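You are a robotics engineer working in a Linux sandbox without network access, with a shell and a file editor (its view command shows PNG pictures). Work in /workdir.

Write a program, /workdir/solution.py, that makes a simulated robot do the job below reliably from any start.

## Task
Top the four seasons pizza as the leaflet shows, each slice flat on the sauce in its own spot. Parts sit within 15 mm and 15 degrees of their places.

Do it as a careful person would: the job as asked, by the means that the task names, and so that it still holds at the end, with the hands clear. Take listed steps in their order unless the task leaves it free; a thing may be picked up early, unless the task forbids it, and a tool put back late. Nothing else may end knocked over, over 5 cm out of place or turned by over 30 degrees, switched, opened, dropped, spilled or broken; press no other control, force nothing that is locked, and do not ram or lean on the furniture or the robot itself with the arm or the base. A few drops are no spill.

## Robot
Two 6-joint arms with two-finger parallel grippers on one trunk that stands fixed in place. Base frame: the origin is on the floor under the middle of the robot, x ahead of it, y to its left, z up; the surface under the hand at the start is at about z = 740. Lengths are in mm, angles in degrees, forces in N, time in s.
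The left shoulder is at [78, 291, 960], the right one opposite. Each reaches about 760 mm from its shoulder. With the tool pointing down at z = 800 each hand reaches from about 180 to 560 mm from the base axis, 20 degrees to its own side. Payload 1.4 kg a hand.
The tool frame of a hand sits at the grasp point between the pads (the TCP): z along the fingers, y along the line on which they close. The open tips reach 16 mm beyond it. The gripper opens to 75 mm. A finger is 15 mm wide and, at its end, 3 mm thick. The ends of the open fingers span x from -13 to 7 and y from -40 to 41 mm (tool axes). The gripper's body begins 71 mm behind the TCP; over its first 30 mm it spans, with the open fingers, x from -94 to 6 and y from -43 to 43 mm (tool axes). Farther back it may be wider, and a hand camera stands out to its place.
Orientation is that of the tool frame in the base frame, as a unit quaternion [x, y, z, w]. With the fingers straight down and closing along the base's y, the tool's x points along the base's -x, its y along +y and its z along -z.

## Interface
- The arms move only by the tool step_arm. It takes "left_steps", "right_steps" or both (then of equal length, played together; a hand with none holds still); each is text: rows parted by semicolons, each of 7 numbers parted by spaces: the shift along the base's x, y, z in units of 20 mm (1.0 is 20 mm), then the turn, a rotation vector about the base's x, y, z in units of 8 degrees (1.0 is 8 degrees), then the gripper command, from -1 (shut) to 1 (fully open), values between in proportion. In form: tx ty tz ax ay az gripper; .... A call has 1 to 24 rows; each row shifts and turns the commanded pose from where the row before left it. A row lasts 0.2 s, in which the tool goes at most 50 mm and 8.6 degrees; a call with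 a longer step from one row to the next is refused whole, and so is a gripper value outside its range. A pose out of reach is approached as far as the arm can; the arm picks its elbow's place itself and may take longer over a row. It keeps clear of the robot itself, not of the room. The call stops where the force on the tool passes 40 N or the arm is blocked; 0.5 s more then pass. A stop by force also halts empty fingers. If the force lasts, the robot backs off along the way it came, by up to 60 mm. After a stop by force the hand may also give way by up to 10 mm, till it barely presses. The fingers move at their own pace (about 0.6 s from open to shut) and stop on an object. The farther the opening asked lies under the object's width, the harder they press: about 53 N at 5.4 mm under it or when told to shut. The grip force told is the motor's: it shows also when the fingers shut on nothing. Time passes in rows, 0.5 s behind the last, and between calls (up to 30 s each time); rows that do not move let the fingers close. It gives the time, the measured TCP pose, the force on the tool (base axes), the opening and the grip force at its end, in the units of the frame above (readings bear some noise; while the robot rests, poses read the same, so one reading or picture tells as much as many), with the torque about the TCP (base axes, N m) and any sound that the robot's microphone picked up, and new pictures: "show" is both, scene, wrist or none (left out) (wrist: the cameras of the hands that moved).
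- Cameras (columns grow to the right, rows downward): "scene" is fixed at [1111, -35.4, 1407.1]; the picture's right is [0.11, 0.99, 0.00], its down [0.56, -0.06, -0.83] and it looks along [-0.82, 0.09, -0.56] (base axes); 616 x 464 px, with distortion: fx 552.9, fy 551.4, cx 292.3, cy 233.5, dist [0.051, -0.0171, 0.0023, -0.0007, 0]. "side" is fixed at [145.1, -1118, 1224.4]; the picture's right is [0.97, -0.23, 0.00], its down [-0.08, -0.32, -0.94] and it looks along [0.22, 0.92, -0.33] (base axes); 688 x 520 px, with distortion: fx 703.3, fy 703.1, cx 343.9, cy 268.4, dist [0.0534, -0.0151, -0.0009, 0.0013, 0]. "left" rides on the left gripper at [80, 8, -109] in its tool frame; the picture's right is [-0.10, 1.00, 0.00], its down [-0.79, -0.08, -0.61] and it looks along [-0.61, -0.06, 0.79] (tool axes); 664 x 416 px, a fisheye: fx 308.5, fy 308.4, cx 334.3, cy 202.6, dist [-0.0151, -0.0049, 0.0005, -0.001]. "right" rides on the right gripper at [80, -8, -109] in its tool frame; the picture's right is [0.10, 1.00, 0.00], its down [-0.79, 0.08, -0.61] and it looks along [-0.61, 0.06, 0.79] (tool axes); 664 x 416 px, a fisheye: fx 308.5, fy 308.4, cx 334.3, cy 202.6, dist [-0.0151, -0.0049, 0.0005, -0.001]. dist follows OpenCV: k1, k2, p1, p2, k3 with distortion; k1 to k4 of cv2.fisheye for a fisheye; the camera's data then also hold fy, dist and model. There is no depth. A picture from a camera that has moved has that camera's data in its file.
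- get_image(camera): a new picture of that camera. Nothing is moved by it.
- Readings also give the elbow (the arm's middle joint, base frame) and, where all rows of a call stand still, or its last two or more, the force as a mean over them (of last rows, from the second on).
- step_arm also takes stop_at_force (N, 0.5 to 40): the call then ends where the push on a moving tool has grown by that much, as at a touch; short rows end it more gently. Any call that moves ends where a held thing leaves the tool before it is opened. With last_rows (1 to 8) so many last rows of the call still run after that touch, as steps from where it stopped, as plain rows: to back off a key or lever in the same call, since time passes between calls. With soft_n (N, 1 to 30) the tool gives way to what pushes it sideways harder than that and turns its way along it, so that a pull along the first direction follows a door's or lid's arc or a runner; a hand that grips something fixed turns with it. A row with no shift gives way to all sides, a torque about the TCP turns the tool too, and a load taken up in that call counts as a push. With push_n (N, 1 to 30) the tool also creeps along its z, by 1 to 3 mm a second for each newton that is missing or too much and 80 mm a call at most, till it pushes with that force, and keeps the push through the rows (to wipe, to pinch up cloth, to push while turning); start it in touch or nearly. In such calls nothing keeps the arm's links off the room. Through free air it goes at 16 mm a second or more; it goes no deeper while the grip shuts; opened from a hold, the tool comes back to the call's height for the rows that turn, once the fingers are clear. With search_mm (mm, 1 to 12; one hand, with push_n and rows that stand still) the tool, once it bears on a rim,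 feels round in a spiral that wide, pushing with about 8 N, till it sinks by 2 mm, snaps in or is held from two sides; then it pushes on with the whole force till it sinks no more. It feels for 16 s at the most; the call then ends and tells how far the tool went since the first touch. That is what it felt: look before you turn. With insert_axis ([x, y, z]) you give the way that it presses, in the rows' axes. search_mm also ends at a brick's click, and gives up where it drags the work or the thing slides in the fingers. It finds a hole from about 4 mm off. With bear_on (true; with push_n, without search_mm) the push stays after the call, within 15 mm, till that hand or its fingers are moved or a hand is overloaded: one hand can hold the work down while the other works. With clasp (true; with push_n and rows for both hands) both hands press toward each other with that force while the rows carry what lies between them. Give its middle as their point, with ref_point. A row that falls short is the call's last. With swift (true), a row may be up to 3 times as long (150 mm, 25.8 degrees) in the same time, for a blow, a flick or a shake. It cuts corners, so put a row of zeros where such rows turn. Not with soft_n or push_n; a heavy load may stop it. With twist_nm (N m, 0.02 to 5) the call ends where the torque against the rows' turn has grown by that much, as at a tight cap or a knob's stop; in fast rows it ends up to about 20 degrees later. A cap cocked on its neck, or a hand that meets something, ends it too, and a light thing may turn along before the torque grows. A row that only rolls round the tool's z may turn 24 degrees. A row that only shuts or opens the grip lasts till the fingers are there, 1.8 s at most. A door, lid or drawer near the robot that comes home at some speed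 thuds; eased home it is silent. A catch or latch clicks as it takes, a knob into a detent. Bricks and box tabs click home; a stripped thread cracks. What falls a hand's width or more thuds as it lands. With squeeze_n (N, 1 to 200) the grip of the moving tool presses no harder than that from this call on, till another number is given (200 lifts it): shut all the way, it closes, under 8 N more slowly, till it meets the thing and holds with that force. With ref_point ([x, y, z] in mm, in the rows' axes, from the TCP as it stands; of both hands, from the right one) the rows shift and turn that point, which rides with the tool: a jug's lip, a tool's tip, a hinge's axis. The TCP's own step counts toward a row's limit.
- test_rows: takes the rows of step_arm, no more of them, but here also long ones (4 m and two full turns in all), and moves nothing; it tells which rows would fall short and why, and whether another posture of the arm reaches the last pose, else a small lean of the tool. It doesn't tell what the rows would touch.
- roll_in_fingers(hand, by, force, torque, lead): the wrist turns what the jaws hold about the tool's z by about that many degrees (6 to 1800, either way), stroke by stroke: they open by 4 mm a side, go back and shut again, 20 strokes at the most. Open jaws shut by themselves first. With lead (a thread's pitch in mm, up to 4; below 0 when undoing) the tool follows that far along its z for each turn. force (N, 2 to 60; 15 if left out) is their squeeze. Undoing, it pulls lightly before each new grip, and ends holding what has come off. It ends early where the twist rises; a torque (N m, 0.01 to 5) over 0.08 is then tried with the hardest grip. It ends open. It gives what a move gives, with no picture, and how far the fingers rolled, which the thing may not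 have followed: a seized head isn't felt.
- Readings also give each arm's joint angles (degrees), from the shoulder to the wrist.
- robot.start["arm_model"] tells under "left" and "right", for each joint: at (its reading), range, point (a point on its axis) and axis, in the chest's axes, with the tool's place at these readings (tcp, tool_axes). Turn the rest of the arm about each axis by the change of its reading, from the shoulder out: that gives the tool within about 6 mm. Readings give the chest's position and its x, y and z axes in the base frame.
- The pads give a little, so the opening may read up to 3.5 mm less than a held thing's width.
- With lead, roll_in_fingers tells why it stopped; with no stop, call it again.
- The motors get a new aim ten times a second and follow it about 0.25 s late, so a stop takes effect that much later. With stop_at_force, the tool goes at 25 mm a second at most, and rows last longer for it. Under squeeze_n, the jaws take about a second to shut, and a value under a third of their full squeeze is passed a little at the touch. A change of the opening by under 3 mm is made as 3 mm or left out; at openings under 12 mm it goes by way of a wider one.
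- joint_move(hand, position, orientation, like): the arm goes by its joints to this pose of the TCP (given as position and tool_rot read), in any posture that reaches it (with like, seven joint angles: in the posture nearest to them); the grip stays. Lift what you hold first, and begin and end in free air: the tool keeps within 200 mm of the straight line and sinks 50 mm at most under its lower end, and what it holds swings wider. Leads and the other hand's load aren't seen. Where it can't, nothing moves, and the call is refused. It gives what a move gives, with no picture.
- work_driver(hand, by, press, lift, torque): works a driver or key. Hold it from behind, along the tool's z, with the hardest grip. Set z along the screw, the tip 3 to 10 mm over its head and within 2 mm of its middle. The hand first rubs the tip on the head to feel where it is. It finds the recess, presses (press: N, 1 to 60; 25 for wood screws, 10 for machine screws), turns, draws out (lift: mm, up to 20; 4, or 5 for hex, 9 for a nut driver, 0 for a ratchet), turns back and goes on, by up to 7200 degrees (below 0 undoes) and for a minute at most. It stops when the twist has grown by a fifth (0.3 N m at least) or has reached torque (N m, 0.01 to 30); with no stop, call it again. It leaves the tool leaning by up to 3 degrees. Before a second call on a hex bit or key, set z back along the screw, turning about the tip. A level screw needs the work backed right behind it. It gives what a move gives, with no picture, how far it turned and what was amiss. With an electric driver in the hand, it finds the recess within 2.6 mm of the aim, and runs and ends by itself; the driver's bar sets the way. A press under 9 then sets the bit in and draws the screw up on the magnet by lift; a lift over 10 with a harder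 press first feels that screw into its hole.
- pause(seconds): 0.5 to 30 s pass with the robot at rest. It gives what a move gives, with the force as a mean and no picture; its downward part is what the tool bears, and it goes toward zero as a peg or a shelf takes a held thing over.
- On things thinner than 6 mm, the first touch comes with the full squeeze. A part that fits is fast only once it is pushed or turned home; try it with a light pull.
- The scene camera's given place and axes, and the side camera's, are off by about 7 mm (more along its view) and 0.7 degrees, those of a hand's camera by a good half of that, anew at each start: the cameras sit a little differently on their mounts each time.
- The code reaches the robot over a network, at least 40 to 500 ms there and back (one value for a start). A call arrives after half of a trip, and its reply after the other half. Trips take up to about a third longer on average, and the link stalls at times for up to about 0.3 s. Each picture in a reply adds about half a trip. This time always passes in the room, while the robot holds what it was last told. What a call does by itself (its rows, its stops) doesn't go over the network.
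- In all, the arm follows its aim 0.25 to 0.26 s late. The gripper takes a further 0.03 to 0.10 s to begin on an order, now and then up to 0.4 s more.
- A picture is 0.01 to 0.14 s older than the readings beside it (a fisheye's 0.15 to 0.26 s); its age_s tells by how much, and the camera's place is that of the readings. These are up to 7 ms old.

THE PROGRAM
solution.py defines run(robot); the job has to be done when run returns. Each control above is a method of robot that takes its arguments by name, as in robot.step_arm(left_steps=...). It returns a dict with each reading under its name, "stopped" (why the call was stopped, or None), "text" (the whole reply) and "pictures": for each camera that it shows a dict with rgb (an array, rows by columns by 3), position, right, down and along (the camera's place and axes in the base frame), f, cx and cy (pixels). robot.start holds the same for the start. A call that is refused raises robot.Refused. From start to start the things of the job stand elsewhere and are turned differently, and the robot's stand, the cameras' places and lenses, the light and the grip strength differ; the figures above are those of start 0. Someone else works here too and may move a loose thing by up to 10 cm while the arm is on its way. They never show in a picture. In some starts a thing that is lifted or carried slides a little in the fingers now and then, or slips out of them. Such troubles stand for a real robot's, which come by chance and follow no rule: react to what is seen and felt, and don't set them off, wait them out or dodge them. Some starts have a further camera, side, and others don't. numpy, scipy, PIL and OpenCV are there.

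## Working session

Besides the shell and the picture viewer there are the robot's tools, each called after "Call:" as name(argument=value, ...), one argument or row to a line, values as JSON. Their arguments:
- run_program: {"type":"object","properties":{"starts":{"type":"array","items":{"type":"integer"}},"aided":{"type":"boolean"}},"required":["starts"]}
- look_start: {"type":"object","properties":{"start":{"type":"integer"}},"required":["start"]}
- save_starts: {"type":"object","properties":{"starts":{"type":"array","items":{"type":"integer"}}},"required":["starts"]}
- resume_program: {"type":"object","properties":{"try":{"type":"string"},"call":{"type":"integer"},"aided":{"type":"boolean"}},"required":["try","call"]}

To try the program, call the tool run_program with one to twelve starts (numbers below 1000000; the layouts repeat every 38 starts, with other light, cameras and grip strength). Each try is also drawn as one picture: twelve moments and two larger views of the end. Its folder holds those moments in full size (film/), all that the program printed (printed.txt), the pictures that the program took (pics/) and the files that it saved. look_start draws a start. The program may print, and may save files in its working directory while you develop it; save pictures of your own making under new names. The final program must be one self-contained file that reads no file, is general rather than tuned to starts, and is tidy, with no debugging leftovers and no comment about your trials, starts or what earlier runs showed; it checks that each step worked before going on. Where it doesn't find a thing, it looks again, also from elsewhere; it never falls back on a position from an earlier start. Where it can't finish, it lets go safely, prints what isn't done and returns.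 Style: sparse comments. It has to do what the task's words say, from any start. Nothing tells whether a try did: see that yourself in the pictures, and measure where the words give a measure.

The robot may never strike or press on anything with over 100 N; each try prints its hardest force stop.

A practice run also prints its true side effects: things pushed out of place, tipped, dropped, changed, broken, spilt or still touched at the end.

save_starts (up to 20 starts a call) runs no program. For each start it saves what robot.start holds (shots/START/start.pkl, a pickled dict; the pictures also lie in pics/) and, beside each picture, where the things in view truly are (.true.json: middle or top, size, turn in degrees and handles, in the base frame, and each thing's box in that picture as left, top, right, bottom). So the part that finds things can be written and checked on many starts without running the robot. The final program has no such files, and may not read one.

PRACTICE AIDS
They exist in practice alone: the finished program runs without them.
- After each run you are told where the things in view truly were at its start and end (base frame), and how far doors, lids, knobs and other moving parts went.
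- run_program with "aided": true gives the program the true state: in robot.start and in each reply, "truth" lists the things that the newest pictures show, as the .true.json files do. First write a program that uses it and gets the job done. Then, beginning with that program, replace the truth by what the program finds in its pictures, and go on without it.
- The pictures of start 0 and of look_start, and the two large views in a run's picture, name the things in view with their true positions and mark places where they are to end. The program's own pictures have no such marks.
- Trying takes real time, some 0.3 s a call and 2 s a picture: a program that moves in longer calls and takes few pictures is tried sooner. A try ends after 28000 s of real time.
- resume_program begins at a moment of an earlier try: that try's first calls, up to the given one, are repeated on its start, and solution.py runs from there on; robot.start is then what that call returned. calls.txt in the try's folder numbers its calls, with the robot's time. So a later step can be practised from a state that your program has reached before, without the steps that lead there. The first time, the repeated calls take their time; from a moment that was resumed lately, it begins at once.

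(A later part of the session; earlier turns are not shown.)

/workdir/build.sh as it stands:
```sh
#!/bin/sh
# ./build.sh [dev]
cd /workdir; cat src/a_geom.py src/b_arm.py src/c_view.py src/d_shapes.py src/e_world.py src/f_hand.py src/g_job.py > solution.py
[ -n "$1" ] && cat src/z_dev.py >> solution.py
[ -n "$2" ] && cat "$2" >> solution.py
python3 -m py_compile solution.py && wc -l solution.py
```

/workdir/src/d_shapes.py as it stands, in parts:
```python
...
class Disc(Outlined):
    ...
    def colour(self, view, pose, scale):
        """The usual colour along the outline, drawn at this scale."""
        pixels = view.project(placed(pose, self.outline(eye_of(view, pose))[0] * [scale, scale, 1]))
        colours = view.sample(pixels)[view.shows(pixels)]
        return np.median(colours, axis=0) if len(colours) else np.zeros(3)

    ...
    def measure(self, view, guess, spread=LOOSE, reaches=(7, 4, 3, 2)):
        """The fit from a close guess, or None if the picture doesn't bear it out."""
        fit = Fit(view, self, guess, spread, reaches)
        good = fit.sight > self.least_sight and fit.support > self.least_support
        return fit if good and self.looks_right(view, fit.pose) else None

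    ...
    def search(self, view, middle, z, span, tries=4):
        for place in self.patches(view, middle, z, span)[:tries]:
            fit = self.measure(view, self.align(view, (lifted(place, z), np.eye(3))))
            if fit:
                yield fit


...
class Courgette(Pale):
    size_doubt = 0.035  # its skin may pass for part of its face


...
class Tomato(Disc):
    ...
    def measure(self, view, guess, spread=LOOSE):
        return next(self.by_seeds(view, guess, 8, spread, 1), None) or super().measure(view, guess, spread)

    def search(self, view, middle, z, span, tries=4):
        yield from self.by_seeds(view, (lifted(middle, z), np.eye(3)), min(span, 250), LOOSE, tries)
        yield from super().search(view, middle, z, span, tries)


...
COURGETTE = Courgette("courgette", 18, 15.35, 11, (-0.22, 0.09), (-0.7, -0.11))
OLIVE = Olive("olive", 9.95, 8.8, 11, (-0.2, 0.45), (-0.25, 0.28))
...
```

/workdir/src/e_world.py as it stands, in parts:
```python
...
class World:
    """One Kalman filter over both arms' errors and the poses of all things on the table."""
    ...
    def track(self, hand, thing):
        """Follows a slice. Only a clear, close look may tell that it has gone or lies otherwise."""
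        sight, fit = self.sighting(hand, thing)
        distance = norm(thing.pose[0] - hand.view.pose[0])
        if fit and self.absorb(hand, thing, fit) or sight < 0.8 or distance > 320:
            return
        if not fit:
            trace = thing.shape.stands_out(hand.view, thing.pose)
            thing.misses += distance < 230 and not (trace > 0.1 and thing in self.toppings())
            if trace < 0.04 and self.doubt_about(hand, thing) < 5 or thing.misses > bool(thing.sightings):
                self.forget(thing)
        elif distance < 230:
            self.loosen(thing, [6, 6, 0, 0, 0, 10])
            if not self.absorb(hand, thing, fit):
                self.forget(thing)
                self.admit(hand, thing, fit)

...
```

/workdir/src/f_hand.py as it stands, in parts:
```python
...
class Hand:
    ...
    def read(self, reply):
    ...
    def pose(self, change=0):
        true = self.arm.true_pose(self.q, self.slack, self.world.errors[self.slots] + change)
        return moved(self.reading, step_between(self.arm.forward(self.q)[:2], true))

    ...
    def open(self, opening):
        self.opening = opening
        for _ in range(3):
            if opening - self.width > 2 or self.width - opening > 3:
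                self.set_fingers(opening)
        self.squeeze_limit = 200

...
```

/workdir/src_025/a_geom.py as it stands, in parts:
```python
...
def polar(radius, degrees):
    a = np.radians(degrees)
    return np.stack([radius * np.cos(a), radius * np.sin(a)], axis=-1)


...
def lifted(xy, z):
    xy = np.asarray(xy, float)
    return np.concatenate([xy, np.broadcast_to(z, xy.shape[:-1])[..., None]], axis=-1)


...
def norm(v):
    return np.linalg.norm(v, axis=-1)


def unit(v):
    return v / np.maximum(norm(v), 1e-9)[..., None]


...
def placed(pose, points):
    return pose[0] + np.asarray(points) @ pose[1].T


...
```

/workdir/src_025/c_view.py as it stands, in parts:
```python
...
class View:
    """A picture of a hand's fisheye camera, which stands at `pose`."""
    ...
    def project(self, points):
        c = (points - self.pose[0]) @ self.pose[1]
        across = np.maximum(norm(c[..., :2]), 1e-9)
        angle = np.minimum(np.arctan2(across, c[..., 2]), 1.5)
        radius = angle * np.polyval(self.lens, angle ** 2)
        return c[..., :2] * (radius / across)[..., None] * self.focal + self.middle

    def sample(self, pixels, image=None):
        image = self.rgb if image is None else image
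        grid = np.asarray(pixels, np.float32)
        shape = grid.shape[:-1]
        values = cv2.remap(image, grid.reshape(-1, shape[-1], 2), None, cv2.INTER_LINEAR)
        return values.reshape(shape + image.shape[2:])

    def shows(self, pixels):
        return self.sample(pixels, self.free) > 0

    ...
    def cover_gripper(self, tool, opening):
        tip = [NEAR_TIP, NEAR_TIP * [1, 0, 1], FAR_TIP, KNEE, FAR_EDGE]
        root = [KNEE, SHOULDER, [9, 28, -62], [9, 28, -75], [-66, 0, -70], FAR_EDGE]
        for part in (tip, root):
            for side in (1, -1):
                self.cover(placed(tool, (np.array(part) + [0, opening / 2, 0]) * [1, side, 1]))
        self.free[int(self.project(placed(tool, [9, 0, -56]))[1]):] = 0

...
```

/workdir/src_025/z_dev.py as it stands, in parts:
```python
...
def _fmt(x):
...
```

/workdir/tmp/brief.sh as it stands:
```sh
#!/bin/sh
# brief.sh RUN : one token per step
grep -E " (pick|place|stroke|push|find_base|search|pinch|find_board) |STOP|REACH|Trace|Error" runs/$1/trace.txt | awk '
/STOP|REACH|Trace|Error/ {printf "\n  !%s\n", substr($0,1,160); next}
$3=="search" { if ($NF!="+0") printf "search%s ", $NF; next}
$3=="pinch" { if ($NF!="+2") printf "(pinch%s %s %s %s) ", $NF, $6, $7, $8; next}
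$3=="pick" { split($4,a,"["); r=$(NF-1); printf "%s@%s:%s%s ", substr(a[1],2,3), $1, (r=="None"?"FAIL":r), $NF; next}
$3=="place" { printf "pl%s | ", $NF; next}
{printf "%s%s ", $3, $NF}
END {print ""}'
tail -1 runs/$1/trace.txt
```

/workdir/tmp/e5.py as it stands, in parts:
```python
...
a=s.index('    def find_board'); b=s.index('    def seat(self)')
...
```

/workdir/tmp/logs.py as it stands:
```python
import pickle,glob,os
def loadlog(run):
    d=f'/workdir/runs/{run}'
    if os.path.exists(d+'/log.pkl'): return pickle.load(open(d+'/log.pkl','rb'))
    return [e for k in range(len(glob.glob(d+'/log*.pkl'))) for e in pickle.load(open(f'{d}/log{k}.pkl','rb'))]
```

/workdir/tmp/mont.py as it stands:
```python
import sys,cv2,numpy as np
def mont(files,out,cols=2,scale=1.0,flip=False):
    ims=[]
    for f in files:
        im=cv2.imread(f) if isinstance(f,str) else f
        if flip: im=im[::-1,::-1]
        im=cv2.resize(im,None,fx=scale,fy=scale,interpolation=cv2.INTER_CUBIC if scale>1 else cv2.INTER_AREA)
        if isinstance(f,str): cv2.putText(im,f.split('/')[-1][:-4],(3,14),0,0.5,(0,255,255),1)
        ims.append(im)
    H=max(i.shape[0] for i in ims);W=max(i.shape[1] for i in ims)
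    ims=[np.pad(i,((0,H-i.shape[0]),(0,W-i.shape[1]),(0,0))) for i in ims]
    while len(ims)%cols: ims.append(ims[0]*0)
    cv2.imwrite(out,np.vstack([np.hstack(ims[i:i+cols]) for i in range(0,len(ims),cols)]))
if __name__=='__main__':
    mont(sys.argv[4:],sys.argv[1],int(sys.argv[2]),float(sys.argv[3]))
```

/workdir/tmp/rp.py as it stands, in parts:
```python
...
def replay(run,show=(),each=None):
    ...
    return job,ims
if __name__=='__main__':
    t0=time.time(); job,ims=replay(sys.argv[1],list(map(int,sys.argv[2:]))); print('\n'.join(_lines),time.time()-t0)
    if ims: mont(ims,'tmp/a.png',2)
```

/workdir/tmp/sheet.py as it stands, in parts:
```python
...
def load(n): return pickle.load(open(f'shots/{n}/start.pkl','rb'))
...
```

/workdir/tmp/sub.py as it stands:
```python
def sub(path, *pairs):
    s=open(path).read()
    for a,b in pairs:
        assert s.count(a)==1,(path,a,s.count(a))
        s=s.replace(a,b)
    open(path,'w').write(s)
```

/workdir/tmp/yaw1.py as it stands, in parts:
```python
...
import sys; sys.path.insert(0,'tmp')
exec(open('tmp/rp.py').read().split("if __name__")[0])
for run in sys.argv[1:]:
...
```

```bash
cd /workdir; cat > tmp/d27.py <<'EOF'
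import sys; sys.argv=['x']
exec(open('tmp/rp.py').read().split("if __name__")[0])
_f,_a,_ad=World.forget,World.absorb,World.admit
def forget(s,t):
    if t.shape in (COURGETTE,OLIVE) and 260<len(_log)<400: print(len(_log),'forget',_fmt(t),t.misses,len(t.sightings))
    _f(s,t)
def absorb(s,h,t,fit):
    p=t.pose; ok=_a(s,h,t,fit)
    if t.shape is COURGETTE and 260<len(_log)<302: print(len(_log),'absorb',_fmt(p[0]),'fit',_fmt(fit.pose[0]),'tilt %.0f'%np.degrees(np.arccos(fit.pose[1][2,2])),'sight %.2f sup %.2f r %.0f'%(fit.sight,fit.support,norm(p[0]-h.view.pose[0])),ok)
    return ok
World.forget,World.absorb=forget,absorb
job,ims=replay('025_start31',[272,287,296,299])
mont(ims,'tmp/a.png',2)
EOF
python3 tmp/d27.py | cut -c1-160
```

```text
261 absorb [504.5,-17.4,770.9] fit [504.6,-18.4,771.2] tilt 2 sight 1.00 sup 0.98 r 158 True
267 absorb [461.3,19.4,771.1] fit [461.2,20.4,771.9] tilt 2 sight 1.00 sup 0.92 r 156 True
267 absorb [504.3,-18.1,771.3] fit [503.3,-18.3,771.8] tilt 4 sight 1.00 sup 0.96 r 168 True
267 absorb [504.3,23.2,771.2] fit [499.6,20.7,775.9] tilt 2 sight 0.81 sup 0.92 r 181 True
270 absorb [504.2,-18.1,771.3] fit [494.5,-32.3,775.8] tilt 3 sight 1.00 sup 1.00 r 266 True
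270 absorb [461.9,21.0,771.1] fit [456.8,8.5,774.6] tilt 3 sight 1.00 sup 1.00 r 281 True
270 forget cour[504, 24, 771] 0 3
283 forget oliv[477, -182, 755] 0 3
288 absorb [461.7,20.6,771.2] fit [461.5,20.3,771.3] tilt 0 sight 0.58 sup 1.00 r 89 True
288 absorb [504.1,-18.3,771.3] fit [505.1,-18.7,771.1] tilt 0 sight 1.00 sup 1.00 r 117 True
288 absorb [504.7,22.7,771.0] fit [524.1,27.2,755.5] tilt 0 sight 1.00 sup 1.00 r 118 False
288 forget cour[505, 23, 771] 0 0
288 absorb [496.0,20.6,778.0] fit [524.1,27.2,755.5] tilt 0 sight 1.00 sup 1.00 r 107 True
297 absorb [503.4,-18.7,771.6] fit [504.2,-19.0,771.0] tilt 0 sight 0.65 sup 1.00 r 124 True
297 absorb [512.4,24.5,764.5] fit [522.7,26.7,753.2] tilt 0 sight 1.00 sup 1.00 r 135 True
300 absorb [503.6,-18.5,771.5] fit [495.8,-31.7,774.4] tilt 2 sight 1.00 sup 1.00 r 233 True
300 absorb [461.0,20.5,771.1] fit [462.0,20.5,771.3] tilt 4 sight 0.94 sup 0.89 r 254 True
300 absorb [508.4,23.7,767.3] fit [499.0,12.4,773.7] tilt 3 sight 1.00 sup 0.90 r 273 True
308 forget oliv[526, -183, 755] 0 3
336 forget oliv[427, -180, 755] 0 3
359 forget oliv[503, 136, 771] 0 3
378 forget oliv[377, -178, 755] 0 3
396 forget cour[461, 20, 772] 0 3
```

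View /workdir/tmp/a.png

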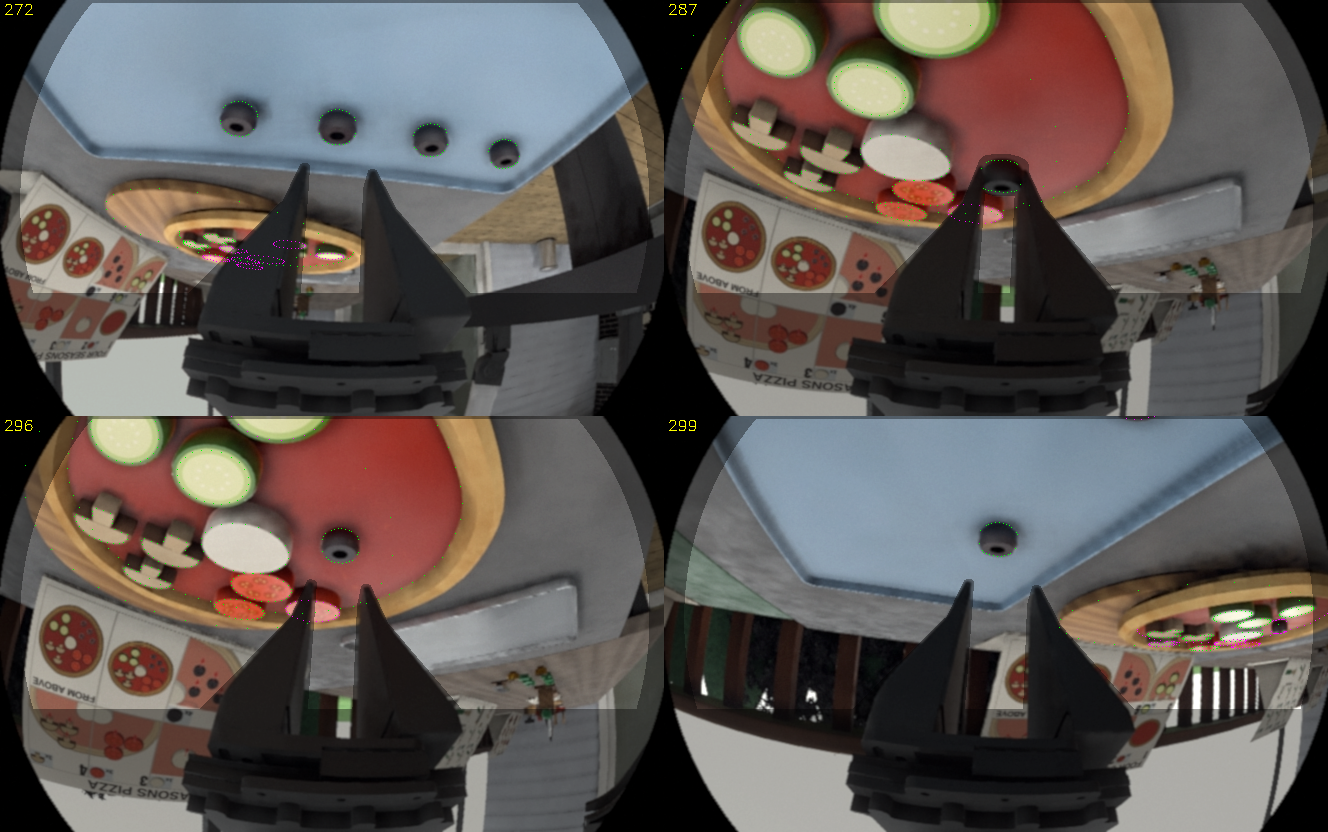

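```bash
cd /workdir; sed -n 1,12p tmp/olv.py; cat > tmp/cou1.py <<'EOF'
exec(open('tmp/olv.py').read().split("if __name__")[0])
np.set_printoptions(linewidth=220,suppress=True,precision=0)
rad=np.arange(10,19.1,0.5); print(' '*22,rad*10)
for f in sorted(glob.glob('tmp/views_02[345]*.pkl')):
    run=f[10:-4]; L=loadlog(run); best={}
    for e in pickle.load(open(f,'rb')):
        for x in e['truth']:
            if not x['name'].startswith('cour') or x['tilt']>1 or x['foot_top_z'][0]>762: continue
            p=np.r_[x['centre'][:2],x['foot_top_z'][1]]+e['off']*[1,1,0]+[0,0,.3]; r=norm(p-e['pose'][0])
            v=None
            if r<best.get(e['side'],(170,))[0] and r>100:
                v=View(L[e['i']][2]['pictures'][e['side']],e['pose'],e['gains']); v.cover_gripper(e['tool'],e['width'])
                fit=COURGETTE.measure(v,(p,np.eye(3)))
                if fit and fit.sight>.99 and abs(norm(fit.pose[0]-e['pose'][0])/r-1)<.03: best[e['side']]=(r,v,fit.pose)
    for s,(r,v,pose) in best.items():
        P=np.array([np.median(v.sample(v.project(placed(pose,lifted(polar(q,np.arange(0,360,10)),0)))),axis=0) for q in rad])
        for k in range(3): print('%-12s %s %3d %s '%(run,s[0],r,'RGB'[k]),P[:,k])
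EOF
python3 tmp/cou1.py
```

```text
import sys,pickle,glob; sys.path.insert(0,'tmp')
from logs import loadlog
from mont import mont
exec(''.join(open(f'src/{f}.py').read() for f in('a_geom','b_arm','c_view','d_shapes')))
np.set_printoptions(linewidth=200,suppress=True,precision=2)
def cases(name='olive',far=340):
    for f in sorted(glob.glob('tmp/views_*.pkl')):
        run=f[10:-4]; L=loadlog(run)
        for e in pickle.load(open(f,'rb')):
            v=None
            for x in e['truth']:
                if name not in x['name']: continue
                       [100. 105. 110. 115. 120. 125. 130. 135. 140. 145. 150. 155. 160. 165. 170. 175. 180. 185. 190.]
023_start11  r 112 R  [215. 215. 216. 215. 214. 204. 189. 184. 183. 182. 170. 132. 109. 107.  89.  61.  56.  62.  68.]
023_start11  r 112 G  [212. 212. 212. 212. 213. 207. 198. 196. 196. 196. 187. 155. 136. 132. 106.  70.  58.  54.  52.]
023_start11  r 112 B  [167. 167. 167. 167. 165. 155. 139. 133. 133. 134. 129. 102.  89.  90.  73.  41.  35.  37.  42.]
023_start37  r 158 R  [220. 219. 218. 218. 216. 211. 202. 197. 195. 191. 178. 148. 127. 119. 107. 101.  97.  95.  99.]
023_start37  r 158 G  [212. 211. 211. 212. 213. 209. 205. 203. 203. 202. 193. 171. 154. 146. 133. 124. 118. 114. 115.]
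023_start37  r 158 B  [177. 177. 177. 177. 175. 168. 159. 153. 151. 150. 142. 123. 112. 112. 111. 117. 119. 121. 127.]
024_start30  r 120 R  [185. 185. 185. 184. 182. 170. 157. 152. 151. 148. 130.  94.  72.  65.  57.  52.  52.  53.  56.]
024_start30  r 120 G  [181. 181. 182. 181. 180. 173. 164. 161. 162. 161. 147. 118. 100.  92.  78.  59.  49.  46.  45.]
024_start30  r 120 B  [135. 134. 134. 133. 130. 119. 105.  99.  97.  96.  83.  57.  40.  38.  33.  26.  28.  28.  27.]
024_start30  l 116 R  [170. 171. 170. 169. 166. 157. 145. 139. 139. 137. 127.  94.  80.  80.  76.  75.  76.  74.  80.]
024_start30  l 116 G  [167. 168. 166. 165. 165. 160. 151. 147. 148. 149. 141. 111.  95.  92.  79.  65.  57.  56.  51.]
024_start30  l 116 B  [127. 128. 127. 126. 123. 114. 102.  94.  94.  95.  85.  63.  50.  54.  46.  36.  34.  32.  34.]
024_start37  r 118 R  [235. 235. 234. 235. 234. 226. 214. 210. 210. 209. 193. 137. 104. 108. 100.  87.  96.  99. 103.]
024_start37  r 118 G  [225. 224. 223. 225. 226. 222. 214. 214. 215. 217. 210. 169. 147. 144. 114.  80.  67.  60.  58.]
024_start37  r 118 B  [186. 186. 185. 186. 184. 172. 153. 146. 145. 146. 135.  89.  64.  67.  53.  39.  43.  44.  47.]
025_start15  r 123 R  [185. 185. 185. 185. 184. 177. 164. 160. 159. 159. 148. 114.  95.  93.  78.  54.  48.  56.  64.]
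025_start15  r 123 G  [182. 183. 182. 183. 183. 179. 171. 169. 169. 171. 162. 134. 118. 112.  93.  58.  47.  43.  42.]
025_start15  r 123 B  [145. 145. 145. 145. 143. 134. 121. 115. 115. 116. 110.  88.  77.  75.  62.  35.  29.  29.  31.]
025_start15  l 158 R  [203. 202. 202. 201. 198. 191. 184. 178. 175. 168. 153. 132. 115. 105.  90.  77.  70.  60.  60.]
025_start15  l 158 G  [199. 199. 199. 199. 198. 194. 189. 187. 185. 181. 169. 150. 134. 120.  98.  77.  64.  55.  51.]
025_start15  l 158 B  [161. 161. 160. 158. 154. 146. 137. 131. 129. 126. 117. 102.  92.  82.  69.  52.  47.  40.  30.]
025_start28  r 125 R  [203. 203. 204. 203. 201. 192. 175. 169. 170. 170. 158. 123. 104. 103.  88.  66.  56.  60.  69.]
025_start28  r 125 G  [198. 198. 198. 199. 199. 194. 183. 182. 183. 184. 174. 145. 127. 122. 100.  66.  55.  49.  46.]
025_start28  r 125 B  [156. 157. 157. 157. 155. 145. 131. 126. 126. 126. 120.  98.  87.  86.  69.  40.  33.  30.  32.]
025_start31  r 117 R  [176. 175. 175. 175. 173. 166. 158. 154. 152. 149. 138. 116.  99.  98.  98.  99. 100.  99. 101.]
025_start31  r 117 G  [173. 173. 173. 173. 173. 169. 164. 162. 162. 161. 152. 131. 116. 108.  90.  69.  60.  56.  55.]
025_start31  r 117 B  [140. 140. 140. 139. 136. 128. 119. 113. 112. 112. 105.  91.  80.  76.  64.  54.  49.  49.  50.]
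025_start31  l 164 R  [225. 225. 224. 221. 216. 209. 201. 196. 189. 177. 161. 144. 126. 113.  99.  83.  77.  79.  77.]
025_start31  l 164 G  [223. 223. 223. 222. 220. 215. 211. 208. 203. 194. 177. 159. 139. 118.  98.  84.  71.  65.  59.]
025_start31  l 164 B  [179. 178. 177. 174. 168. 159. 152. 146. 142. 134. 123. 110.  97.  85.  76.  62.  50.  50.  47.]
025_start5   r 127 R  [220. 220. 220. 220. 218. 210. 198. 194. 194. 192. 177. 139. 115. 111.  91.  74.  76.  87.  92.]
025_start5   r 127 G  [219. 220. 219. 219. 219. 215. 207. 205. 207. 206. 196. 164. 143. 132. 103.  69.  56.  54.  52.]
025_start5   r 127 B  [181. 181. 180. 180. 176. 165. 149. 141. 140. 140. 132. 105.  88.  85.  66.  34.  30.  32.  37.]
```

```bash
cd /workdir; cat > tmp/cou2.py <<'EOF'
exec(open('tmp/olv.py').read().split("if __name__")[0])
np.set_printoptions(linewidth=200,suppress=True,precision=1)
class C2(Pale):
    def falling(self, view, pose):
        core = self.colour(view, pose, 0.7)[0]
        return lambda colours: self.k*np.clip(colours[..., 0], self.lo * core, self.hi * core)
V={'old':COURGETTE}
for lo,hi,k in ((.52,.84,1.5),(.5,.9,1.5),(.58,.86,1.7)):
    s=C2("courgette", 18, 15.35, 11, (-0.22, 0.09), (-0.7, -0.11)); s.lo,s.hi,s.k=lo,hi,k; V['%g-%g'%(lo,hi)]=s
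out={k:[] for k in V}; rng=np.random.default_rng(0)
for f in sorted(glob.glob('tmp/views_02[345]*.pkl')):
    run=f[10:-4]; L=loadlog(run)
    for e in pickle.load(open(f,'rb')):
        v=View(L[e['i']][2]['pictures'][e['side']],e['pose'],e['gains']); v.cover_gripper(e['tool'],e['width'])
        if e['held']: continue
        for x in e['truth']:
            if not x['name'].startswith('cour') or x['tilt']>1 or x['foot_top_z'][0]>762: continue
            p=np.r_[x['centre'][:2],x['foot_top_z'][1]]+e['off']*[1,1,0]+[0,0,.3]; ray=p-v.pose[0]
            if norm(ray)>420 or v.shows(v.project(p+COURGETTE.points)).mean()<.8: continue
            g=(p+rng.normal(size=3)*[1.5,1.5,1],np.eye(3))
            for k,s in V.items():
              for mode in (0,1):
                fit=s.measure(v,g) if mode==0 else next(s.search(v,g[0][:2],g[0][2],15,1),None)
                if not fit: out[k].append((mode,norm(ray),x['foot_top_z'][0]>757,np.nan,np.nan,np.nan,np.nan)); continue
                d=fit.pose[0]-p; u=unit(ray)
                out[k].append((mode,norm(ray),x['foot_top_z'][0]>757,100*d@u/norm(ray),np.degrees(np.arccos(fit.pose[1][2,2])),norm(d-u*(d@u)),fit.support))
for mode in (0,1):
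 for sauce in (0,1):
  for lo,hi in ((0,200),(200,320),(320,420)):
    for k in V:
        D=np.array(out[k]); D=D[(D[:,0]==mode)&(D[:,2]==sauce)&(D[:,1]>lo)&(D[:,1]<=hi)]; ok=~np.isnan(D[:,3])
        if ok.any(): print(mode,sauce,hi,'%-9s n%3d ok%3d'%(k,len(D),ok.sum()),'depth',np.percentile(D[ok,3],[0,5,50,95,100]),'tilt',np.percentile(D[ok,4],[50,100]),'lat',np.percentile(D[ok,5],[50,100]),'sup5 %.2f'%np.percentile(D[ok,6],5))
EOF
time python3 tmp/cou2.py
```

```text
0 0 200 old       n 32 ok 32 depth [-0.8 -0.4 -0.1  0.6  0.9] tilt [0.4 2.7] lat [0.4 1.4] sup5 0.90
0 0 200 0.52-0.84 n 32 ok 32 depth [-0.9 -0.6 -0.2  0.9  1.3] tilt [0.4 0.8] lat [0.4 1.4] sup5 1.00
0 0 200 0.5-0.9   n 32 ok 32 depth [-0.8 -0.6 -0.1  0.8  1.3] tilt [0.3 5.4] lat [0.5 1.4] sup5 1.00
0 0 200 0.58-0.86 n 32 ok 32 depth [-0.5 -0.   0.6  1.7  2.2] tilt [0.5 1.1] lat [0.5 1.4] sup5 1.00
0 0 320 old       n 19 ok 19 depth [-4.1 -2.1 -0.8 -0.2  0.4] tilt [1.5 3.8] lat [0.8 3.1] sup5 0.98
0 0 320 0.52-0.84 n 19 ok 19 depth [-1.7 -1.5  1.   2.1  2.3] tilt [0.4 1.3] lat [0.7 3.1] sup5 1.00
0 0 320 0.5-0.9   n 19 ok 19 depth [-0.8 -0.6  0.8  1.7  1.8] tilt [0.6 1. ] lat [0.7 3.1] sup5 1.00
0 0 320 0.58-0.86 n 19 ok 19 depth [-0.2 -0.1  2.4  3.6  3.9] tilt [0.4 1.2] lat [0.7 3.1] sup5 1.00
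0 0 420 old       n 24 ok 13 depth [-4.8 -4.6 -3.4 -1.4 -0.3] tilt [4.3 6.3] lat [2.3 3.4] sup5 1.00
0 0 420 0.52-0.84 n 24 ok 18 depth [-2.8 -2.5 -1.2  0.8  1.2] tilt [1.6 4.1] lat [2.2 5.1] sup5 1.00
0 0 420 0.5-0.9   n 24 ok 20 depth [-1.8 -1.4 -0.3  1.6  2.3] tilt [1.3 3.5] lat [2.5 5.2] sup5 1.00
0 0 420 0.58-0.86 n 24 ok 19 depth [-1.1 -0.5  0.5  2.7  2.9] tilt [0.7 3.4] lat [2.6 5.4] sup5 1.00
0 1 200 old       n172 ok172 depth [-10.1  -1.5   0.1   0.7   1.1] tilt [0.8 4.9] lat [0.6 2. ] sup5 0.87
0 1 200 0.52-0.84 n172 ok172 depth [-7.1 -0.2  0.6  1.5  1.9] tilt [0.3 1.5] lat [0.6 1.8] sup5 1.00
0 1 200 0.5-0.9   n172 ok172 depth [-5.6 -0.1  0.6  5.6 10.4] tilt [0.4 7.5] lat [0.6 2. ] sup5 0.82
0 1 200 0.58-0.86 n172 ok172 depth [-4.9  0.3  1.4  2.4  3.5] tilt [0.3 1. ] lat [0.6 1.8] sup5 0.98
0 1 320 old       n153 ok150 depth [-9.5 -6.8 -3.8  0.2  0.6] tilt [1.5 7.6] lat [0.7 3.1] sup5 0.88
0 1 320 0.52-0.84 n153 ok152 depth [-10.5  -3.6   0.6   2.4   2.9] tilt [0.5 6.2] lat [0.8 3.6] sup5 1.00
0 1 320 0.5-0.9   n153 ok152 depth [-4.3 -2.7  0.4  2.2  3.1] tilt [0.5 2.5] lat [0.8 3.3] sup5 0.98
0 1 320 0.58-0.86 n153 ok152 depth [-3.6 -2.2  1.9  3.8  4.6] tilt [0.5 2.7] lat [0.8 3.4] sup5 1.00
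0 1 420 old       n 55 ok 51 depth [-7.  -6.4 -4.7 -1.8  0. ] tilt [2.  4.1] lat [1.  3.8] sup5 0.99
0 1 420 0.52-0.84 n 55 ok 51 depth [-5.  -3.8 -1.1  2.4  3. ] tilt [0.9 3.9] lat [1.1 3.8] sup5 1.00
0 1 420 0.5-0.9   n 55 ok 53 depth [-3.6 -3.2 -0.4  3.2  3.9] tilt [0.6 3.6] lat [1.  3.8] sup5 1.00
0 1 420 0.58-0.86 n 55 ok 52 depth [-3.4 -2.8  0.2  3.8  4.7] tilt [0.8 3.2] lat [1.1 3.8] sup5 1.00
1 0 200 old       n 32 ok 32 depth [-0.8 -0.4 -0.   0.6  0.9] tilt [0.3 2.7] lat [0.4 1.4] sup5 0.94
1 0 200 0.52-0.84 n 32 ok 32 depth [-0.9 -0.6 -0.2  0.9  1.3] tilt [0.3 0.8] lat [0.4 1.4] sup5 1.00
1 0 200 0.5-0.9   n 32 ok 32 depth [-0.8 -0.6 -0.2  0.8  1.3] tilt [0.3 5.2] lat [0.5 1.4] sup5 1.00
1 0 200 0.58-0.86 n 32 ok 32 depth [-0.5 -0.   0.6  1.7  2.2] tilt [0.5 1. ] lat [0.5 1.4] sup5 1.00
1 0 320 old       n 19 ok 18 depth [-1.9 -1.9 -0.9 -0.2  0.4] tilt [1.4 4. ] lat [0.8 3.1] sup5 0.98
1 0 320 0.52-0.84 n 19 ok 18 depth [-1.4 -0.4  1.   2.1  2.3] tilt [0.4 1.4] lat [0.6 3.1] sup5 1.00
1 0 320 0.5-0.9   n 19 ok 18 depth [-0.8 -0.6  0.8  1.7  1.8] tilt [0.6 1. ] lat [0.7 3.1] sup5 1.00
1 0 320 0.58-0.86 n 19 ok 18 depth [-0.2  0.8  2.3  3.5  3.9] tilt [0.4 1.2] lat [0.7 3.1] sup5 1.00
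1 0 420 old       n 24 ok  1 depth [-0.3 -0.3 -0.3 -0.3 -0.3] tilt [1.6 1.6] lat [0.4 0.4] sup5 1.00
1 0 420 0.52-0.84 n 24 ok  1 depth [0.8 0.8 0.8 0.8 0.8] tilt [0.6 0.6] lat [0.9 0.9] sup5 1.00
1 0 420 0.5-0.9   n 24 ok  1 depth [1.4 1.4 1.4 1.4 1.4] tilt [0.2 0.2] lat [0.8 0.8] sup5 1.00
1 0 420 0.58-0.86 n 24 ok  1 depth [2.4 2.4 2.4 2.4 2.4] tilt [0.3 0.3] lat [0.9 0.9] sup5 1.00
1 1 200 old       n172 ok158 depth [-5.3 -1.4  0.1  0.7  1.1] tilt [0.7 4.9] lat [0.6 2. ] sup5 0.88
1 1 200 0.52-0.84 n172 ok158 depth [-0.4  0.   0.6  1.5  1.9] tilt [0.3 1.2] lat [0.6 1.8] sup5 1.00
1 1 200 0.5-0.9   n172 ok158 depth [-0.4  0.1  0.6  6.  10.5] tilt [0.3 7.6] lat [0.6 1.9] sup5 0.81
1 1 200 0.58-0.86 n172 ok158 depth [-0.1  0.6  1.4  2.4  2.8] tilt [0.3 1. ] lat [0.6 1.8] sup5 0.98
1 1 320 old       n153 ok105 depth [-6.8 -6.  -2.3  0.3  0.5] tilt [1.7 8. ] lat [0.6 3.1] sup5 0.88
1 1 320 0.52-0.84 n153 ok105 depth [-1.9 -0.2  0.9  2.5  2.9] tilt [0.4 1.2] lat [0.8 3.3] sup5 1.00
1 1 320 0.5-0.9   n153 ok105 depth [-1.3 -0.6  0.6  2.1  2.9] tilt [0.5 1.7] lat [0.8 3.3] sup5 1.00
1 1 320 0.58-0.86 n153 ok105 depth [-0.7  1.2  2.1  3.9  4.6] tilt [0.4 1.3] lat [0.8 3.4] sup5 1.00
1 1 420 old       n 55 ok  8 depth [-6.1 -5.7 -3.8 -3.4 -3.4] tilt [1.5 2. ] lat [1.  3.8] sup5 1.00
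1 1 420 0.52-0.84 n 55 ok  8 depth [-2.4 -2.2 -0.6  0.7  0.8] tilt [0.7 1.2] lat [1.  3.8] sup5 1.00
1 1 420 0.5-0.9   n 55 ok  8 depth [-1.6 -1.4 -0.3  1.   1.2] tilt [0.5 0.9] lat [0.9 3.8] sup5 1.00
1 1 420 0.58-0.86 n 55 ok  8 depth [-1.2 -1.   1.   2.2  2.3] tilt [1.  1.4] lat [1.  3.8] sup5 1.00
real	0m26.995s
user	0m26.653s
sys	0m0.460s
```

```bash
cd /workdir; cat > tmp/e28.py <<'EOF'
import sys; sys.path.insert(0,'tmp')
from sub import sub
sub('src/d_shapes.py',
('''    size_doubt = 0.035  # its skin may pass for part of its face
''','''    """Of the rings in its face, only the one where the flesh turns green is followed."""

    size_doubt = 0.02

    def falling(self, view, pose):
        core = self.colour(view, pose, 0.7)[0]
        return lambda colours: 1.5 * np.clip(colours[..., 0], 0.52 * core, 0.85 * core)
'''),
('18, 15.35,','18, 15.3,'))
EOF
python3 tmp/e28.py && ./build.sh dev && python3 tmp/d27.py | cut -c1-160; python3 tmp/rp.py 025_start28 | grep -o "[a-zA-Z]*([-0-9,]*)" | awk -F'[(,)]' '$1!=""{k=$1; n[k]++; if ($4>2||$4<-2) b[k]++} END{for(k in n) print k,n[k],b[k]+0}'
```

```text
1838 solution.py
261 absorb [504.2,-18.2,771.1] fit [504.4,-18.6,771.1] tilt 0 sight 1.00 sup 1.00 r 157 True
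267 absorb [460.5,19.9,771.1] fit [461.3,20.4,771.5] tilt 1 sight 1.00 sup 1.00 r 156 True
267 absorb [504.1,-18.5,771.4] fit [504.2,-18.5,771.2] tilt 0 sight 1.00 sup 1.00 r 168 True
267 absorb [504.1,23.0,771.3] fit [504.6,23.3,770.8] tilt 1 sight 0.75 sup 1.03 r 181 True
270 absorb [504.2,-18.4,771.3] fit [499.8,-24.7,773.5] tilt 2 sight 1.00 sup 1.00 r 266 True
270 absorb [461.6,20.8,771.1] fit [458.1,11.6,774.0] tilt 2 sight 1.00 sup 1.00 r 281 True
270 forget cour[504, 23, 771] 0 3
273 absorb [461.5,20.5,771.4] fit [461.2,16.8,773.0] tilt 4 sight 1.00 sup 0.75 r 335 True
283 forget oliv[477, -182, 756] 0 3
288 absorb [461.3,20.2,771.7] fit [461.7,20.2,771.1] tilt 1 sight 0.58 sup 1.00 r 88 True
288 absorb [504.1,-18.5,771.4] fit [504.7,-18.8,771.3] tilt 0 sight 1.00 sup 1.00 r 117 True
288 absorb [504.9,22.7,771.0] fit [504.6,22.6,771.2] tilt 0 sight 1.00 sup 1.00 r 118 True
297 absorb [504.1,-18.7,771.5] fit [504.1,-18.9,771.5] tilt 0 sight 0.65 sup 1.00 r 124 True
297 absorb [504.8,22.7,771.0] fit [504.4,22.6,771.3] tilt 0 sight 1.00 sup 1.00 r 125 True
300 absorb [504.0,-18.8,771.5] fit [500.5,-23.6,772.5] tilt 1 sight 1.00 sup 1.00 r 233 True
300 absorb [461.1,20.1,771.6] fit [463.2,24.3,770.6] tilt 2 sight 0.94 sup 0.92 r 254 True
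300 absorb [504.4,22.5,771.2] fit [502.0,18.4,772.6] tilt 2 sight 1.00 sup 0.98 r 270 True
308 forget oliv[527, -183, 755] 0 3
336 forget oliv[427, -180, 755] 0 3
359 forget oliv[503, 136, 771] 0 3
378 forget oliv[377, -178, 755] 0 3
396 forget cour[461, 20, 771] 0 3
bas 75 0
oli 88 0
Holi 4 0
tom 145 0
Htom 3 0
cou 138 0
Hcou 3 0
boa 51 0
mus 159 0
Hmus 3 0
moz 68 0
Hmoz 1 0
```

```bash
cd /workdir; cat > tmp/e29.py <<'EOF'
import sys; sys.path.insert(0,'tmp')
from sub import sub
sub('src/e_world.py',
('''        distance = norm(thing.pose[0] - hand.view.pose[0])
        if fit and self.absorb(hand, thing, fit) or sight < 0.8 or distance > 320:
''','''        ray = hand.view.pose[0] - thing.pose[0]
        distance = norm(ray)
        if fit and self.absorb(hand, thing, fit) or sight < 0.8 or distance > min(320, 2 * ray[2]):
'''))
EOF
python3 tmp/e29.py && ./build.sh dev && python3 tmp/d27.py | grep forget; cp -r src src_026
```

```text
1839 solution.py
283 forget oliv[477, -182, 756] 0 3
308 forget oliv[527, -183, 755] 0 3
336 forget oliv[427, -180, 755] 0 3
359 forget oliv[503, 136, 771] 0 3
378 forget oliv[377, -178, 755] 0 3
396 forget cour[461, 20, 772] 0 3
```

Call:
run_program(
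  starts=[28,11,16,17],
  aided=true,
)

```text
start 28: the program ran to its end; ended at 635 s after 398 calls; force stops 0; side effects: none; picture: runs/026_start28/film.png
truly, at the start (base frame, mm): pizza base middle [481.0, 76.0, 761.0], turned 115.0 degrees; mozzarella slice middle [657.0, -286.0, 750.0], turned -100.0 degrees; tomato slice middle [699.0, 291.0, 745.0], turned 172.0 degrees; tomato slice middle [403.0, 416.0, 745.0], turned 46.0 degrees; tomato slice middle [622.0, 306.0, 749.0], turned -20.0 degrees; mushroom slice middle [440.0, 243.0, 749.0], turned -89.0 degrees; mushroom slice middle [520.0, 245.0, 749.0], turned -89.0 degrees; mushroom slice middle [600.0, 247.0, 749.0], turned -89.0 degrees; courgette slice middle [466.0, -333.0, 749.0], turned -100.0 degrees; courgette slice middle [544.0, -347.0, 749.0], turned -100.0 degrees; courgette slice middle [623.0, -361.0, 749.0], turned -100.0 degrees; olive ring middle [441.0, -247.0, 749.0], turned -100.0 degrees; olive ring middle [490.0, -256.0, 749.0], turned -100.0 degrees; olive ring middle [539.0, -265.0, 749.0], turned -100.0 degrees; olive ring middle [588.0, -274.0, 749.0], turned -100.0 degrees; steel topping tray middle [519.0, 285.0, 745.0], turned -89.0 degrees
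truly, at the end (base frame, mm): pizza base middle [572.0, -8.0, 761.0], turned -89.0 degrees; mozzarella slice middle [572.0, -7.0, 766.0], turned -70.0 degrees; tomato slice middle [602.0, 71.0, 766.0], turned 83.0 degrees; tomato slice middle [645.0, 29.0, 766.0], turned 37.0 degrees; tomato slice middle [604.0, 28.0, 766.0], turned -11.0 degrees; mushroom slice middle [646.0, -43.0, 765.0], turned -88.0 degrees; mushroom slice middle [602.0, -38.0, 765.0], turned -90.0 degrees; mushroom slice middle [607.0, -83.0, 765.0], turned -90.0 degrees; courgette slice middle [538.0, -43.0, 766.0], turned -70.0 degrees; courgette slice middle [535.0, -83.0, 766.0], turned -101.0 degrees; courgette slice middle [498.0, -46.0, 766.0], turned -60.0 degrees; olive ring middle [536.0, 25.0, 765.0], turned -71.0 degrees; olive ring middle [540.0, 68.0, 765.0], turned -71.0 degrees; olive ring middle [511.0, 50.0, 765.0], turned -60.0 degrees; olive ring middle [492.0, 21.0, 765.0], turned -62.0 degrees; thumb nut middle [476.0, 564.0, 748.0], turned 180.0 degrees
The pizza is topped.
OK 1 2 6 2 4/-1 1/-1 0/1 1 2 0 1 2 1 2 yaw -89 calls 399 pics 60 real 1621

start 11: the program ran to its end; ended at 633 s after 378 calls; force stops 0; side effects: none; picture: runs/026_start11/film.png
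truly, at the start (base frame, mm): pizza base middle [583.0, -45.0, 761.0], turned -52.0 degrees; mozzarella slice middle [661.0, -221.0, 750.0], turned -94.0 degrees; tomato slice middle [365.0, 372.0, 745.0], turned -1.0 degrees; tomato slice middle [365.0, 457.0, 745.0], turned -165.0 degrees; tomato slice middle [710.0, 398.0, 745.0], turned -139.0 degrees; mushroom slice middle [450.0, 301.0, 749.0], turned -90.0 degrees; mushroom slice middle [530.0, 301.0, 749.0], turned -90.0 degrees; mushroom slice middle [610.0, 301.0, 749.0], turned -90.0 degrees; courgette slice middle [476.0, -288.0, 749.0], turned -94.0 degrees; courgette slice middle [556.0, -294.0, 749.0], turned -94.0 degrees; courgette slice middle [635.0, -299.0, 749.0], turned -94.0 degrees; olive ring middle [441.0, -206.0, 749.0], turned -94.0 degrees; olive ring middle [491.0, -209.0, 749.0], turned -94.0 degrees; olive ring middle [541.0, -213.0, 749.0], turned -94.0 degrees; olive ring middle [591.0, -216.0, 749.0], turned -94.0 degrees; thumb nut middle [476.0, 614.0, 748.0], turned 180.0 degrees
truly, at the end (base frame, mm): pizza base middle [608.0, 23.0, 761.0], turned -94.0 degrees; mozzarella slice middle [605.0, 23.0, 766.0], turned -64.0 degrees; tomato slice middle [647.0, 98.0, 766.0], turned 39.0 degrees; tomato slice middle [638.0, 54.0, 766.0], turned 175.0 degrees; tomato slice middle [683.0, 57.0, 766.0], turned -138.0 degrees; mushroom slice middle [675.0, -18.0, 765.0], turned -94.0 degrees; mushroom slice middle [635.0, -50.0, 765.0], turned -92.0 degrees; mushroom slice middle [635.0, -7.0, 765.0], turned -91.0 degrees; courgette slice middle [573.0, -6.0, 766.0], turned -54.0 degrees; courgette slice middle [565.0, -49.0, 766.0], turned -54.0 degrees; courgette slice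 middle [531.0, -8.0, 766.0], turned -55.0 degrees; olive ring middle [555.0, 87.0, 765.0], turned -64.0 degrees; olive ring middle [578.0, 61.0, 765.0], turned -141.0 degrees; olive ring middle [582.0, 102.0, 765.0], turned -64.0 degrees; olive ring middle [535.0, 62.0, 765.0], turned -66.0 degrees; steel topping tray middle [530.0, 341.0, 745.0], turned -90.0 degrees
The pizza is topped.
OK 3 6 4 4 6/3 5/2 4/0 2 1 1 3 1 2 3 yaw -94 calls 379 pics 59 real 1551

start 16: the program ran to its end; ended at 501 s after 356 calls; force stops 0; side effects: none; picture: runs/026_start16/film.png
truly, at the start (base frame, mm): pizza base middle [444.0, -146.0, 761.0], turned -106.0 degrees; mozzarella slice middle [543.0, -264.0, 750.0], turned -86.0 degrees; tomato slice middle [252.0, 293.0, 745.0], turned -50.0 degrees; tomato slice middle [598.0, 267.0, 745.0], turned 43.0 degrees; tomato slice middle [439.0, 307.0, 749.0], turned 8.0 degrees; mushroom slice middle [350.0, 201.0, 749.0], turned -90.0 degrees; mushroom slice middle [430.0, 201.0, 749.0], turned -90.0 degrees; mushroom slice middle [510.0, 201.0, 749.0], turned -90.0 degrees; courgette slice middle [369.0, -357.0, 749.0], turned -86.0 degrees; courgette slice middle [449.0, -351.0, 749.0], turned -86.0 degrees; courgette slice middle [528.0, -345.0, 749.0], turned -86.0 degrees; olive ring middle [323.0, -280.0, 749.0], turned -86.0 degrees; olive ring middle [373.0, -276.0, 749.0], turned -86.0 degrees; olive ring middle [423.0, -276.0, 749.0], turned -85.0 degrees; olive ring middle [478.0, -299.0, 749.0], turned -103.0 degrees; round pizza board middle [445.0, -20.0, 746.0], turned -86.0 degrees
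truly, at the end (base frame, mm): pizza base middle [443.0, -21.0, 761.0], turned -86.0 degrees; mozzarella slice middle [441.0, -21.0, 766.0], turned -46.0 degrees; tomato slice middle [515.0, 21.0, 766.0], turned 39.0 degrees; tomato slice middle [473.0, 12.0, 766.0], turned 63.0 degrees; tomato slice middle [474.0, 58.0, 766.0], turned -1.0 degrees; mushroom slice middle [519.0, -51.0, 765.0], turned -85.0 degrees; mushroom slice middle [483.0, -92.0, 765.0], turned -86.0 degrees; mushroom slice middle [477.0, -47.0, 765.0], turned -85.0 degrees; courgette slice middle [371.0, -63.0, 766.0], turned -36.0 degrees; courgette slice middle [412.0, -56.0, 766.0], turned -46.0 degrees; courgette slice middle [410.0, -100.0, 766.0], turned -26.0 degrees; olive ring middle [379.0, 35.0, 765.0], turned -36.0 degrees; olive ring middle [405.0, 54.0, 765.0], turned -36.0 degrees; olive ring middle [406.0, 11.0, 765.0], turned -45.0 degrees; olive ring middle [361.0, 5.0, 765.0], turned -64.0 degrees; thumb nut middle [376.0, 514.0, 748.0], turned 180.0 degrees
The pizza is topped.
OK 2 3 2 0 5/1 1/0 2/1 1 2 0 1 1 1 2 yaw -86 calls 357 pics 58 real 1290

start 17: the program ran to its end; ended at 863 s after 452 calls; force stops 0; side effects: none; picture: runs/026_start17/film.png
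truly, at the start (base frame, mm): pizza base middle [485.0, -146.0, 763.0], turned 105.0 degrees; mozzarella slice middle [638.0, -256.0, 750.0], turned -89.0 degrees; tomato slice middle [420.0, 370.0, 745.0], turned -50.0 degrees; tomato slice middle [501.0, 331.0, 749.0], turned -167.0 degrees; tomato slice middle [552.0, 420.0, 745.0], turned 156.0 degrees; mushroom slice middle [488.0, 247.0, 749.0], turned -92.0 degrees; mushroom slice middle [568.0, 245.0, 749.0], turned -92.0 degrees; mushroom slice middle [648.0, 243.0, 749.0], turned -92.0 degrees; courgette slice middle [459.0, -338.0, 749.0], turned -89.0 degrees; courgette slice middle [538.0, -337.0, 749.0], turned -89.0 degrees; courgette slice middle [618.0, -336.0, 749.0], turned -89.0 degrees; olive ring middle [418.0, -259.0, 749.0], turned -89.0 degrees; olive ring middle [468.0, -258.0, 749.0], turned -90.0 degrees; olive ring middle [517.0, -259.0, 749.0], turned -91.0 degrees; olive ring middle [568.0, -257.0, 749.0], turned -89.0 degrees; thumb nut middle [476.0, 564.0, 748.0], turned 180.0 degrees
truly, at the end (base frame, mm): pizza base middle [554.0, -9.0, 761.0], turned -91.0 degrees; mozzarella slice middle [552.0, -9.0, 766.0], turned -29.0 degrees; tomato slice middle [591.0, 65.0, 765.0], turned -11.0 degrees; tomato slice middle [583.0, 22.0, 765.0], turned -167.0 degrees; tomato slice middle [627.0, 26.0, 765.0], turned 146.0 degrees; mushroom slice middle [628.0, -45.0, 765.0], turned -89.0 degrees; mushroom slice middle [584.0, -38.0, 765.0], turned -92.0 degrees; mushroom slice middle [589.0, -82.0, 765.0], turned -88.0 degrees; courgette slice middle [521.0, -42.0, 765.0], turned -50.0 degrees; courgette slice middle [515.0, -84.0, 765.0], turned -30.0 degrees; courgette slice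 middle [478.0, -46.0, 765.0], turned -49.0 degrees; olive ring middle [496.0, 50.0, 765.0], turned -60.0 degrees; olive ring middle [525.0, 71.0, 765.0], turned -123.0 degrees; olive ring middle [521.0, 25.0, 765.0], turned -44.0 degrees; olive ring middle [476.0, 22.0, 765.0], turned -60.0 degrees; thumb nut middle [476.0, 564.0, 748.0], turned 180.0 degrees
The pizza is topped.
OK 2 6 1 3 5/-1 3/3 2/2 1 1 2 2 2 1 2 yaw -91 calls 453 pics 68 real 2082
```

```bash
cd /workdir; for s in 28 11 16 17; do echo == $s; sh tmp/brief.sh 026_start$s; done
```

```text
== 28
search+4 find_base+7 find_board+4 stroke+12 find_base+3 stroke+11 find_base+3 stroke+14 find_base+3 stroke+12 find_base+3 stroke+11 find_base+3 search+3 moz@90:R+11 pl+11 | (pinch+3 True w38.8 F1.4) tom@112:L+12 pl+9 | (pinch+6 True w38.1 F1.9) tom@133:L+14 pl+9 | (pinch+3 True w38.1 F1.3) tom@156:L+9 pl+10 | (pinch+3 True w33.7 F1.8) mus@175:L+9 pl+13 | (pinch+3 True w33.7 F1.2) mus@197:L+10 pl+9 | mus@216:L+8 pl+8 | (pinch+6 True w34.7 F1.9) cou@232:R+13 pl+8 | cou@253:R+12 pl+8 | cou@273:R+8 pl+11 | (pinch+12 True w17.7 F1.7) oli@292:R+18 pl+11 | (pinch+5 True w17.7 F1.2) oli@321:R+11 pl+9 | oli@341:R+8 pl+11 | (pinch+6 True w18.4 F1.2) oli@360:R+12 pl+10 | push+9 find_base+3 
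OK 1 2 6 2 4/-1 1/-1 0/1 1 2 0 1 2 1 2 yaw -89
== 11
search+14 find_base+17 find_board+4 
  !   STOP 28 stopped in row 11 (left hand): the held thing left the tool; the commanded pose is now the measured one
stroke+9 find_base+3 stroke+12 find_base+3 moz@49:R+13 pl+11 | search+4 (pinch+5 True w38.2 F1.5) tom@77:L+13 pl+10 | tom@100:L+9 pl+11 | search+6 tom@126:L+10 pl+9 | mus@145:L+9 pl+15 | mus@169:L+8 pl+10 | (pinch+4 True w34.0 F1.1) mus@187:L+11 pl+9 | (pinch+5 True w35.5 F1.0) cou@207:R+12 pl+8 | (pinch+3 True w34.8 F1.4) cou@227:R+11 pl+9 | (pinch+3 True w35.0 F1.6) cou@247:R+9 pl+12 | (pinch+9 True w17.3 F1.5) oli@268:R+19 pl+11 | (pinch+6 True w18.2 F1.6) oli@298:R+12 pl+10 | oli@320:R+9 pl+10 | (pinch+6 True w18.1 F1.7) oli@339:R+12 pl+12 | push+8 find_base+3 
OK 3 6 4 4 6/3 5/2 4/0 2 1 1 3 1 2 3 yaw -94
== 16
search+14 find_base+17 find_board+4 
  !   STOP 28 stopped in row 12 (left hand): the held thing left the tool; the commanded pose is now the measured one
stroke+9 find_base+4 stroke+13 find_base+3 stroke+11 find_base+3 moz@65:R+8 pl+11 | search+4 tom@88:L+9 pl+11 | tom@108:L+8 pl+10 | (pinch+6 True w38.8 F1.0) tom@126:L+12 pl+9 | (pinch+8 True w33.8 F1.3) mus@147:L+14 pl+11 | mus@172:L+8 pl+10 | mus@190:L+9 pl+14 | (pinch+4 True w35.3 F1.1) cou@213:R+11 pl+11 | cou@235:R+9 pl+10 | search+3 (pinch+3 True w35.0 F1.5) cou@257:R+9 pl+9 | oli@275:R+8 pl+9 | oli@292:R+10 pl+12 | oli@314:R+8 pl+10 | (pinch+6 True w18.2 F1.7) oli@332:R+12 pl+8 | 
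OK 2 3 2 0 5/1 1/0 2/1 1 2 0 1 1 1 2 yaw -86
== 17
search+14 find_base+17 find_board+4 
  !   STOP 30 stopped in row 15 (left hand): the held thing left the tool; the commanded pose is now the measured one
stroke+11 find_base+3 stroke+13 find_base+3 stroke+12 find_base+3 stroke+12 find_base+3 stroke+13 find_base+3 stroke+12 find_base+3 moz@113:FAIL+11 moz@124:R+8 pl+11 | search+4 tom@147:L+9 pl+12 | tom@168:L+9 pl+11 | (pinch+5 True w38.9 F1.2) tom@188:L+11 pl+11 | (pinch+5 True w33.9 F1.0) mus@210:L+11 pl+12 | mus@233:L+8 pl+12 | mus@253:L+8 pl+8 | (pinch+12 True w33.9 F2.0) cou@269:R+19 pl+9 | (pinch+3 True w35.1 F1.5) cou@297:R+9 pl+11 | (pinch+6 True w34.2 F1.9) cou@317:R+14 pl+9 | (pinch+8 True w18.6 F1.3) oli@340:R+21 pl+9 | (pinch+6 True w18.3 F1.8) oli@370:R+13 pl+11 | (pinch+8 True w18.6 F1.7) oli@394:R+14 pl+10 | oli@418:R+9 pl+10 | push+8 find_base+3 
OK 2 6 1 3 5/-1 3/3 2/2 1 1 2 2 2 1 2 yaw -91
```

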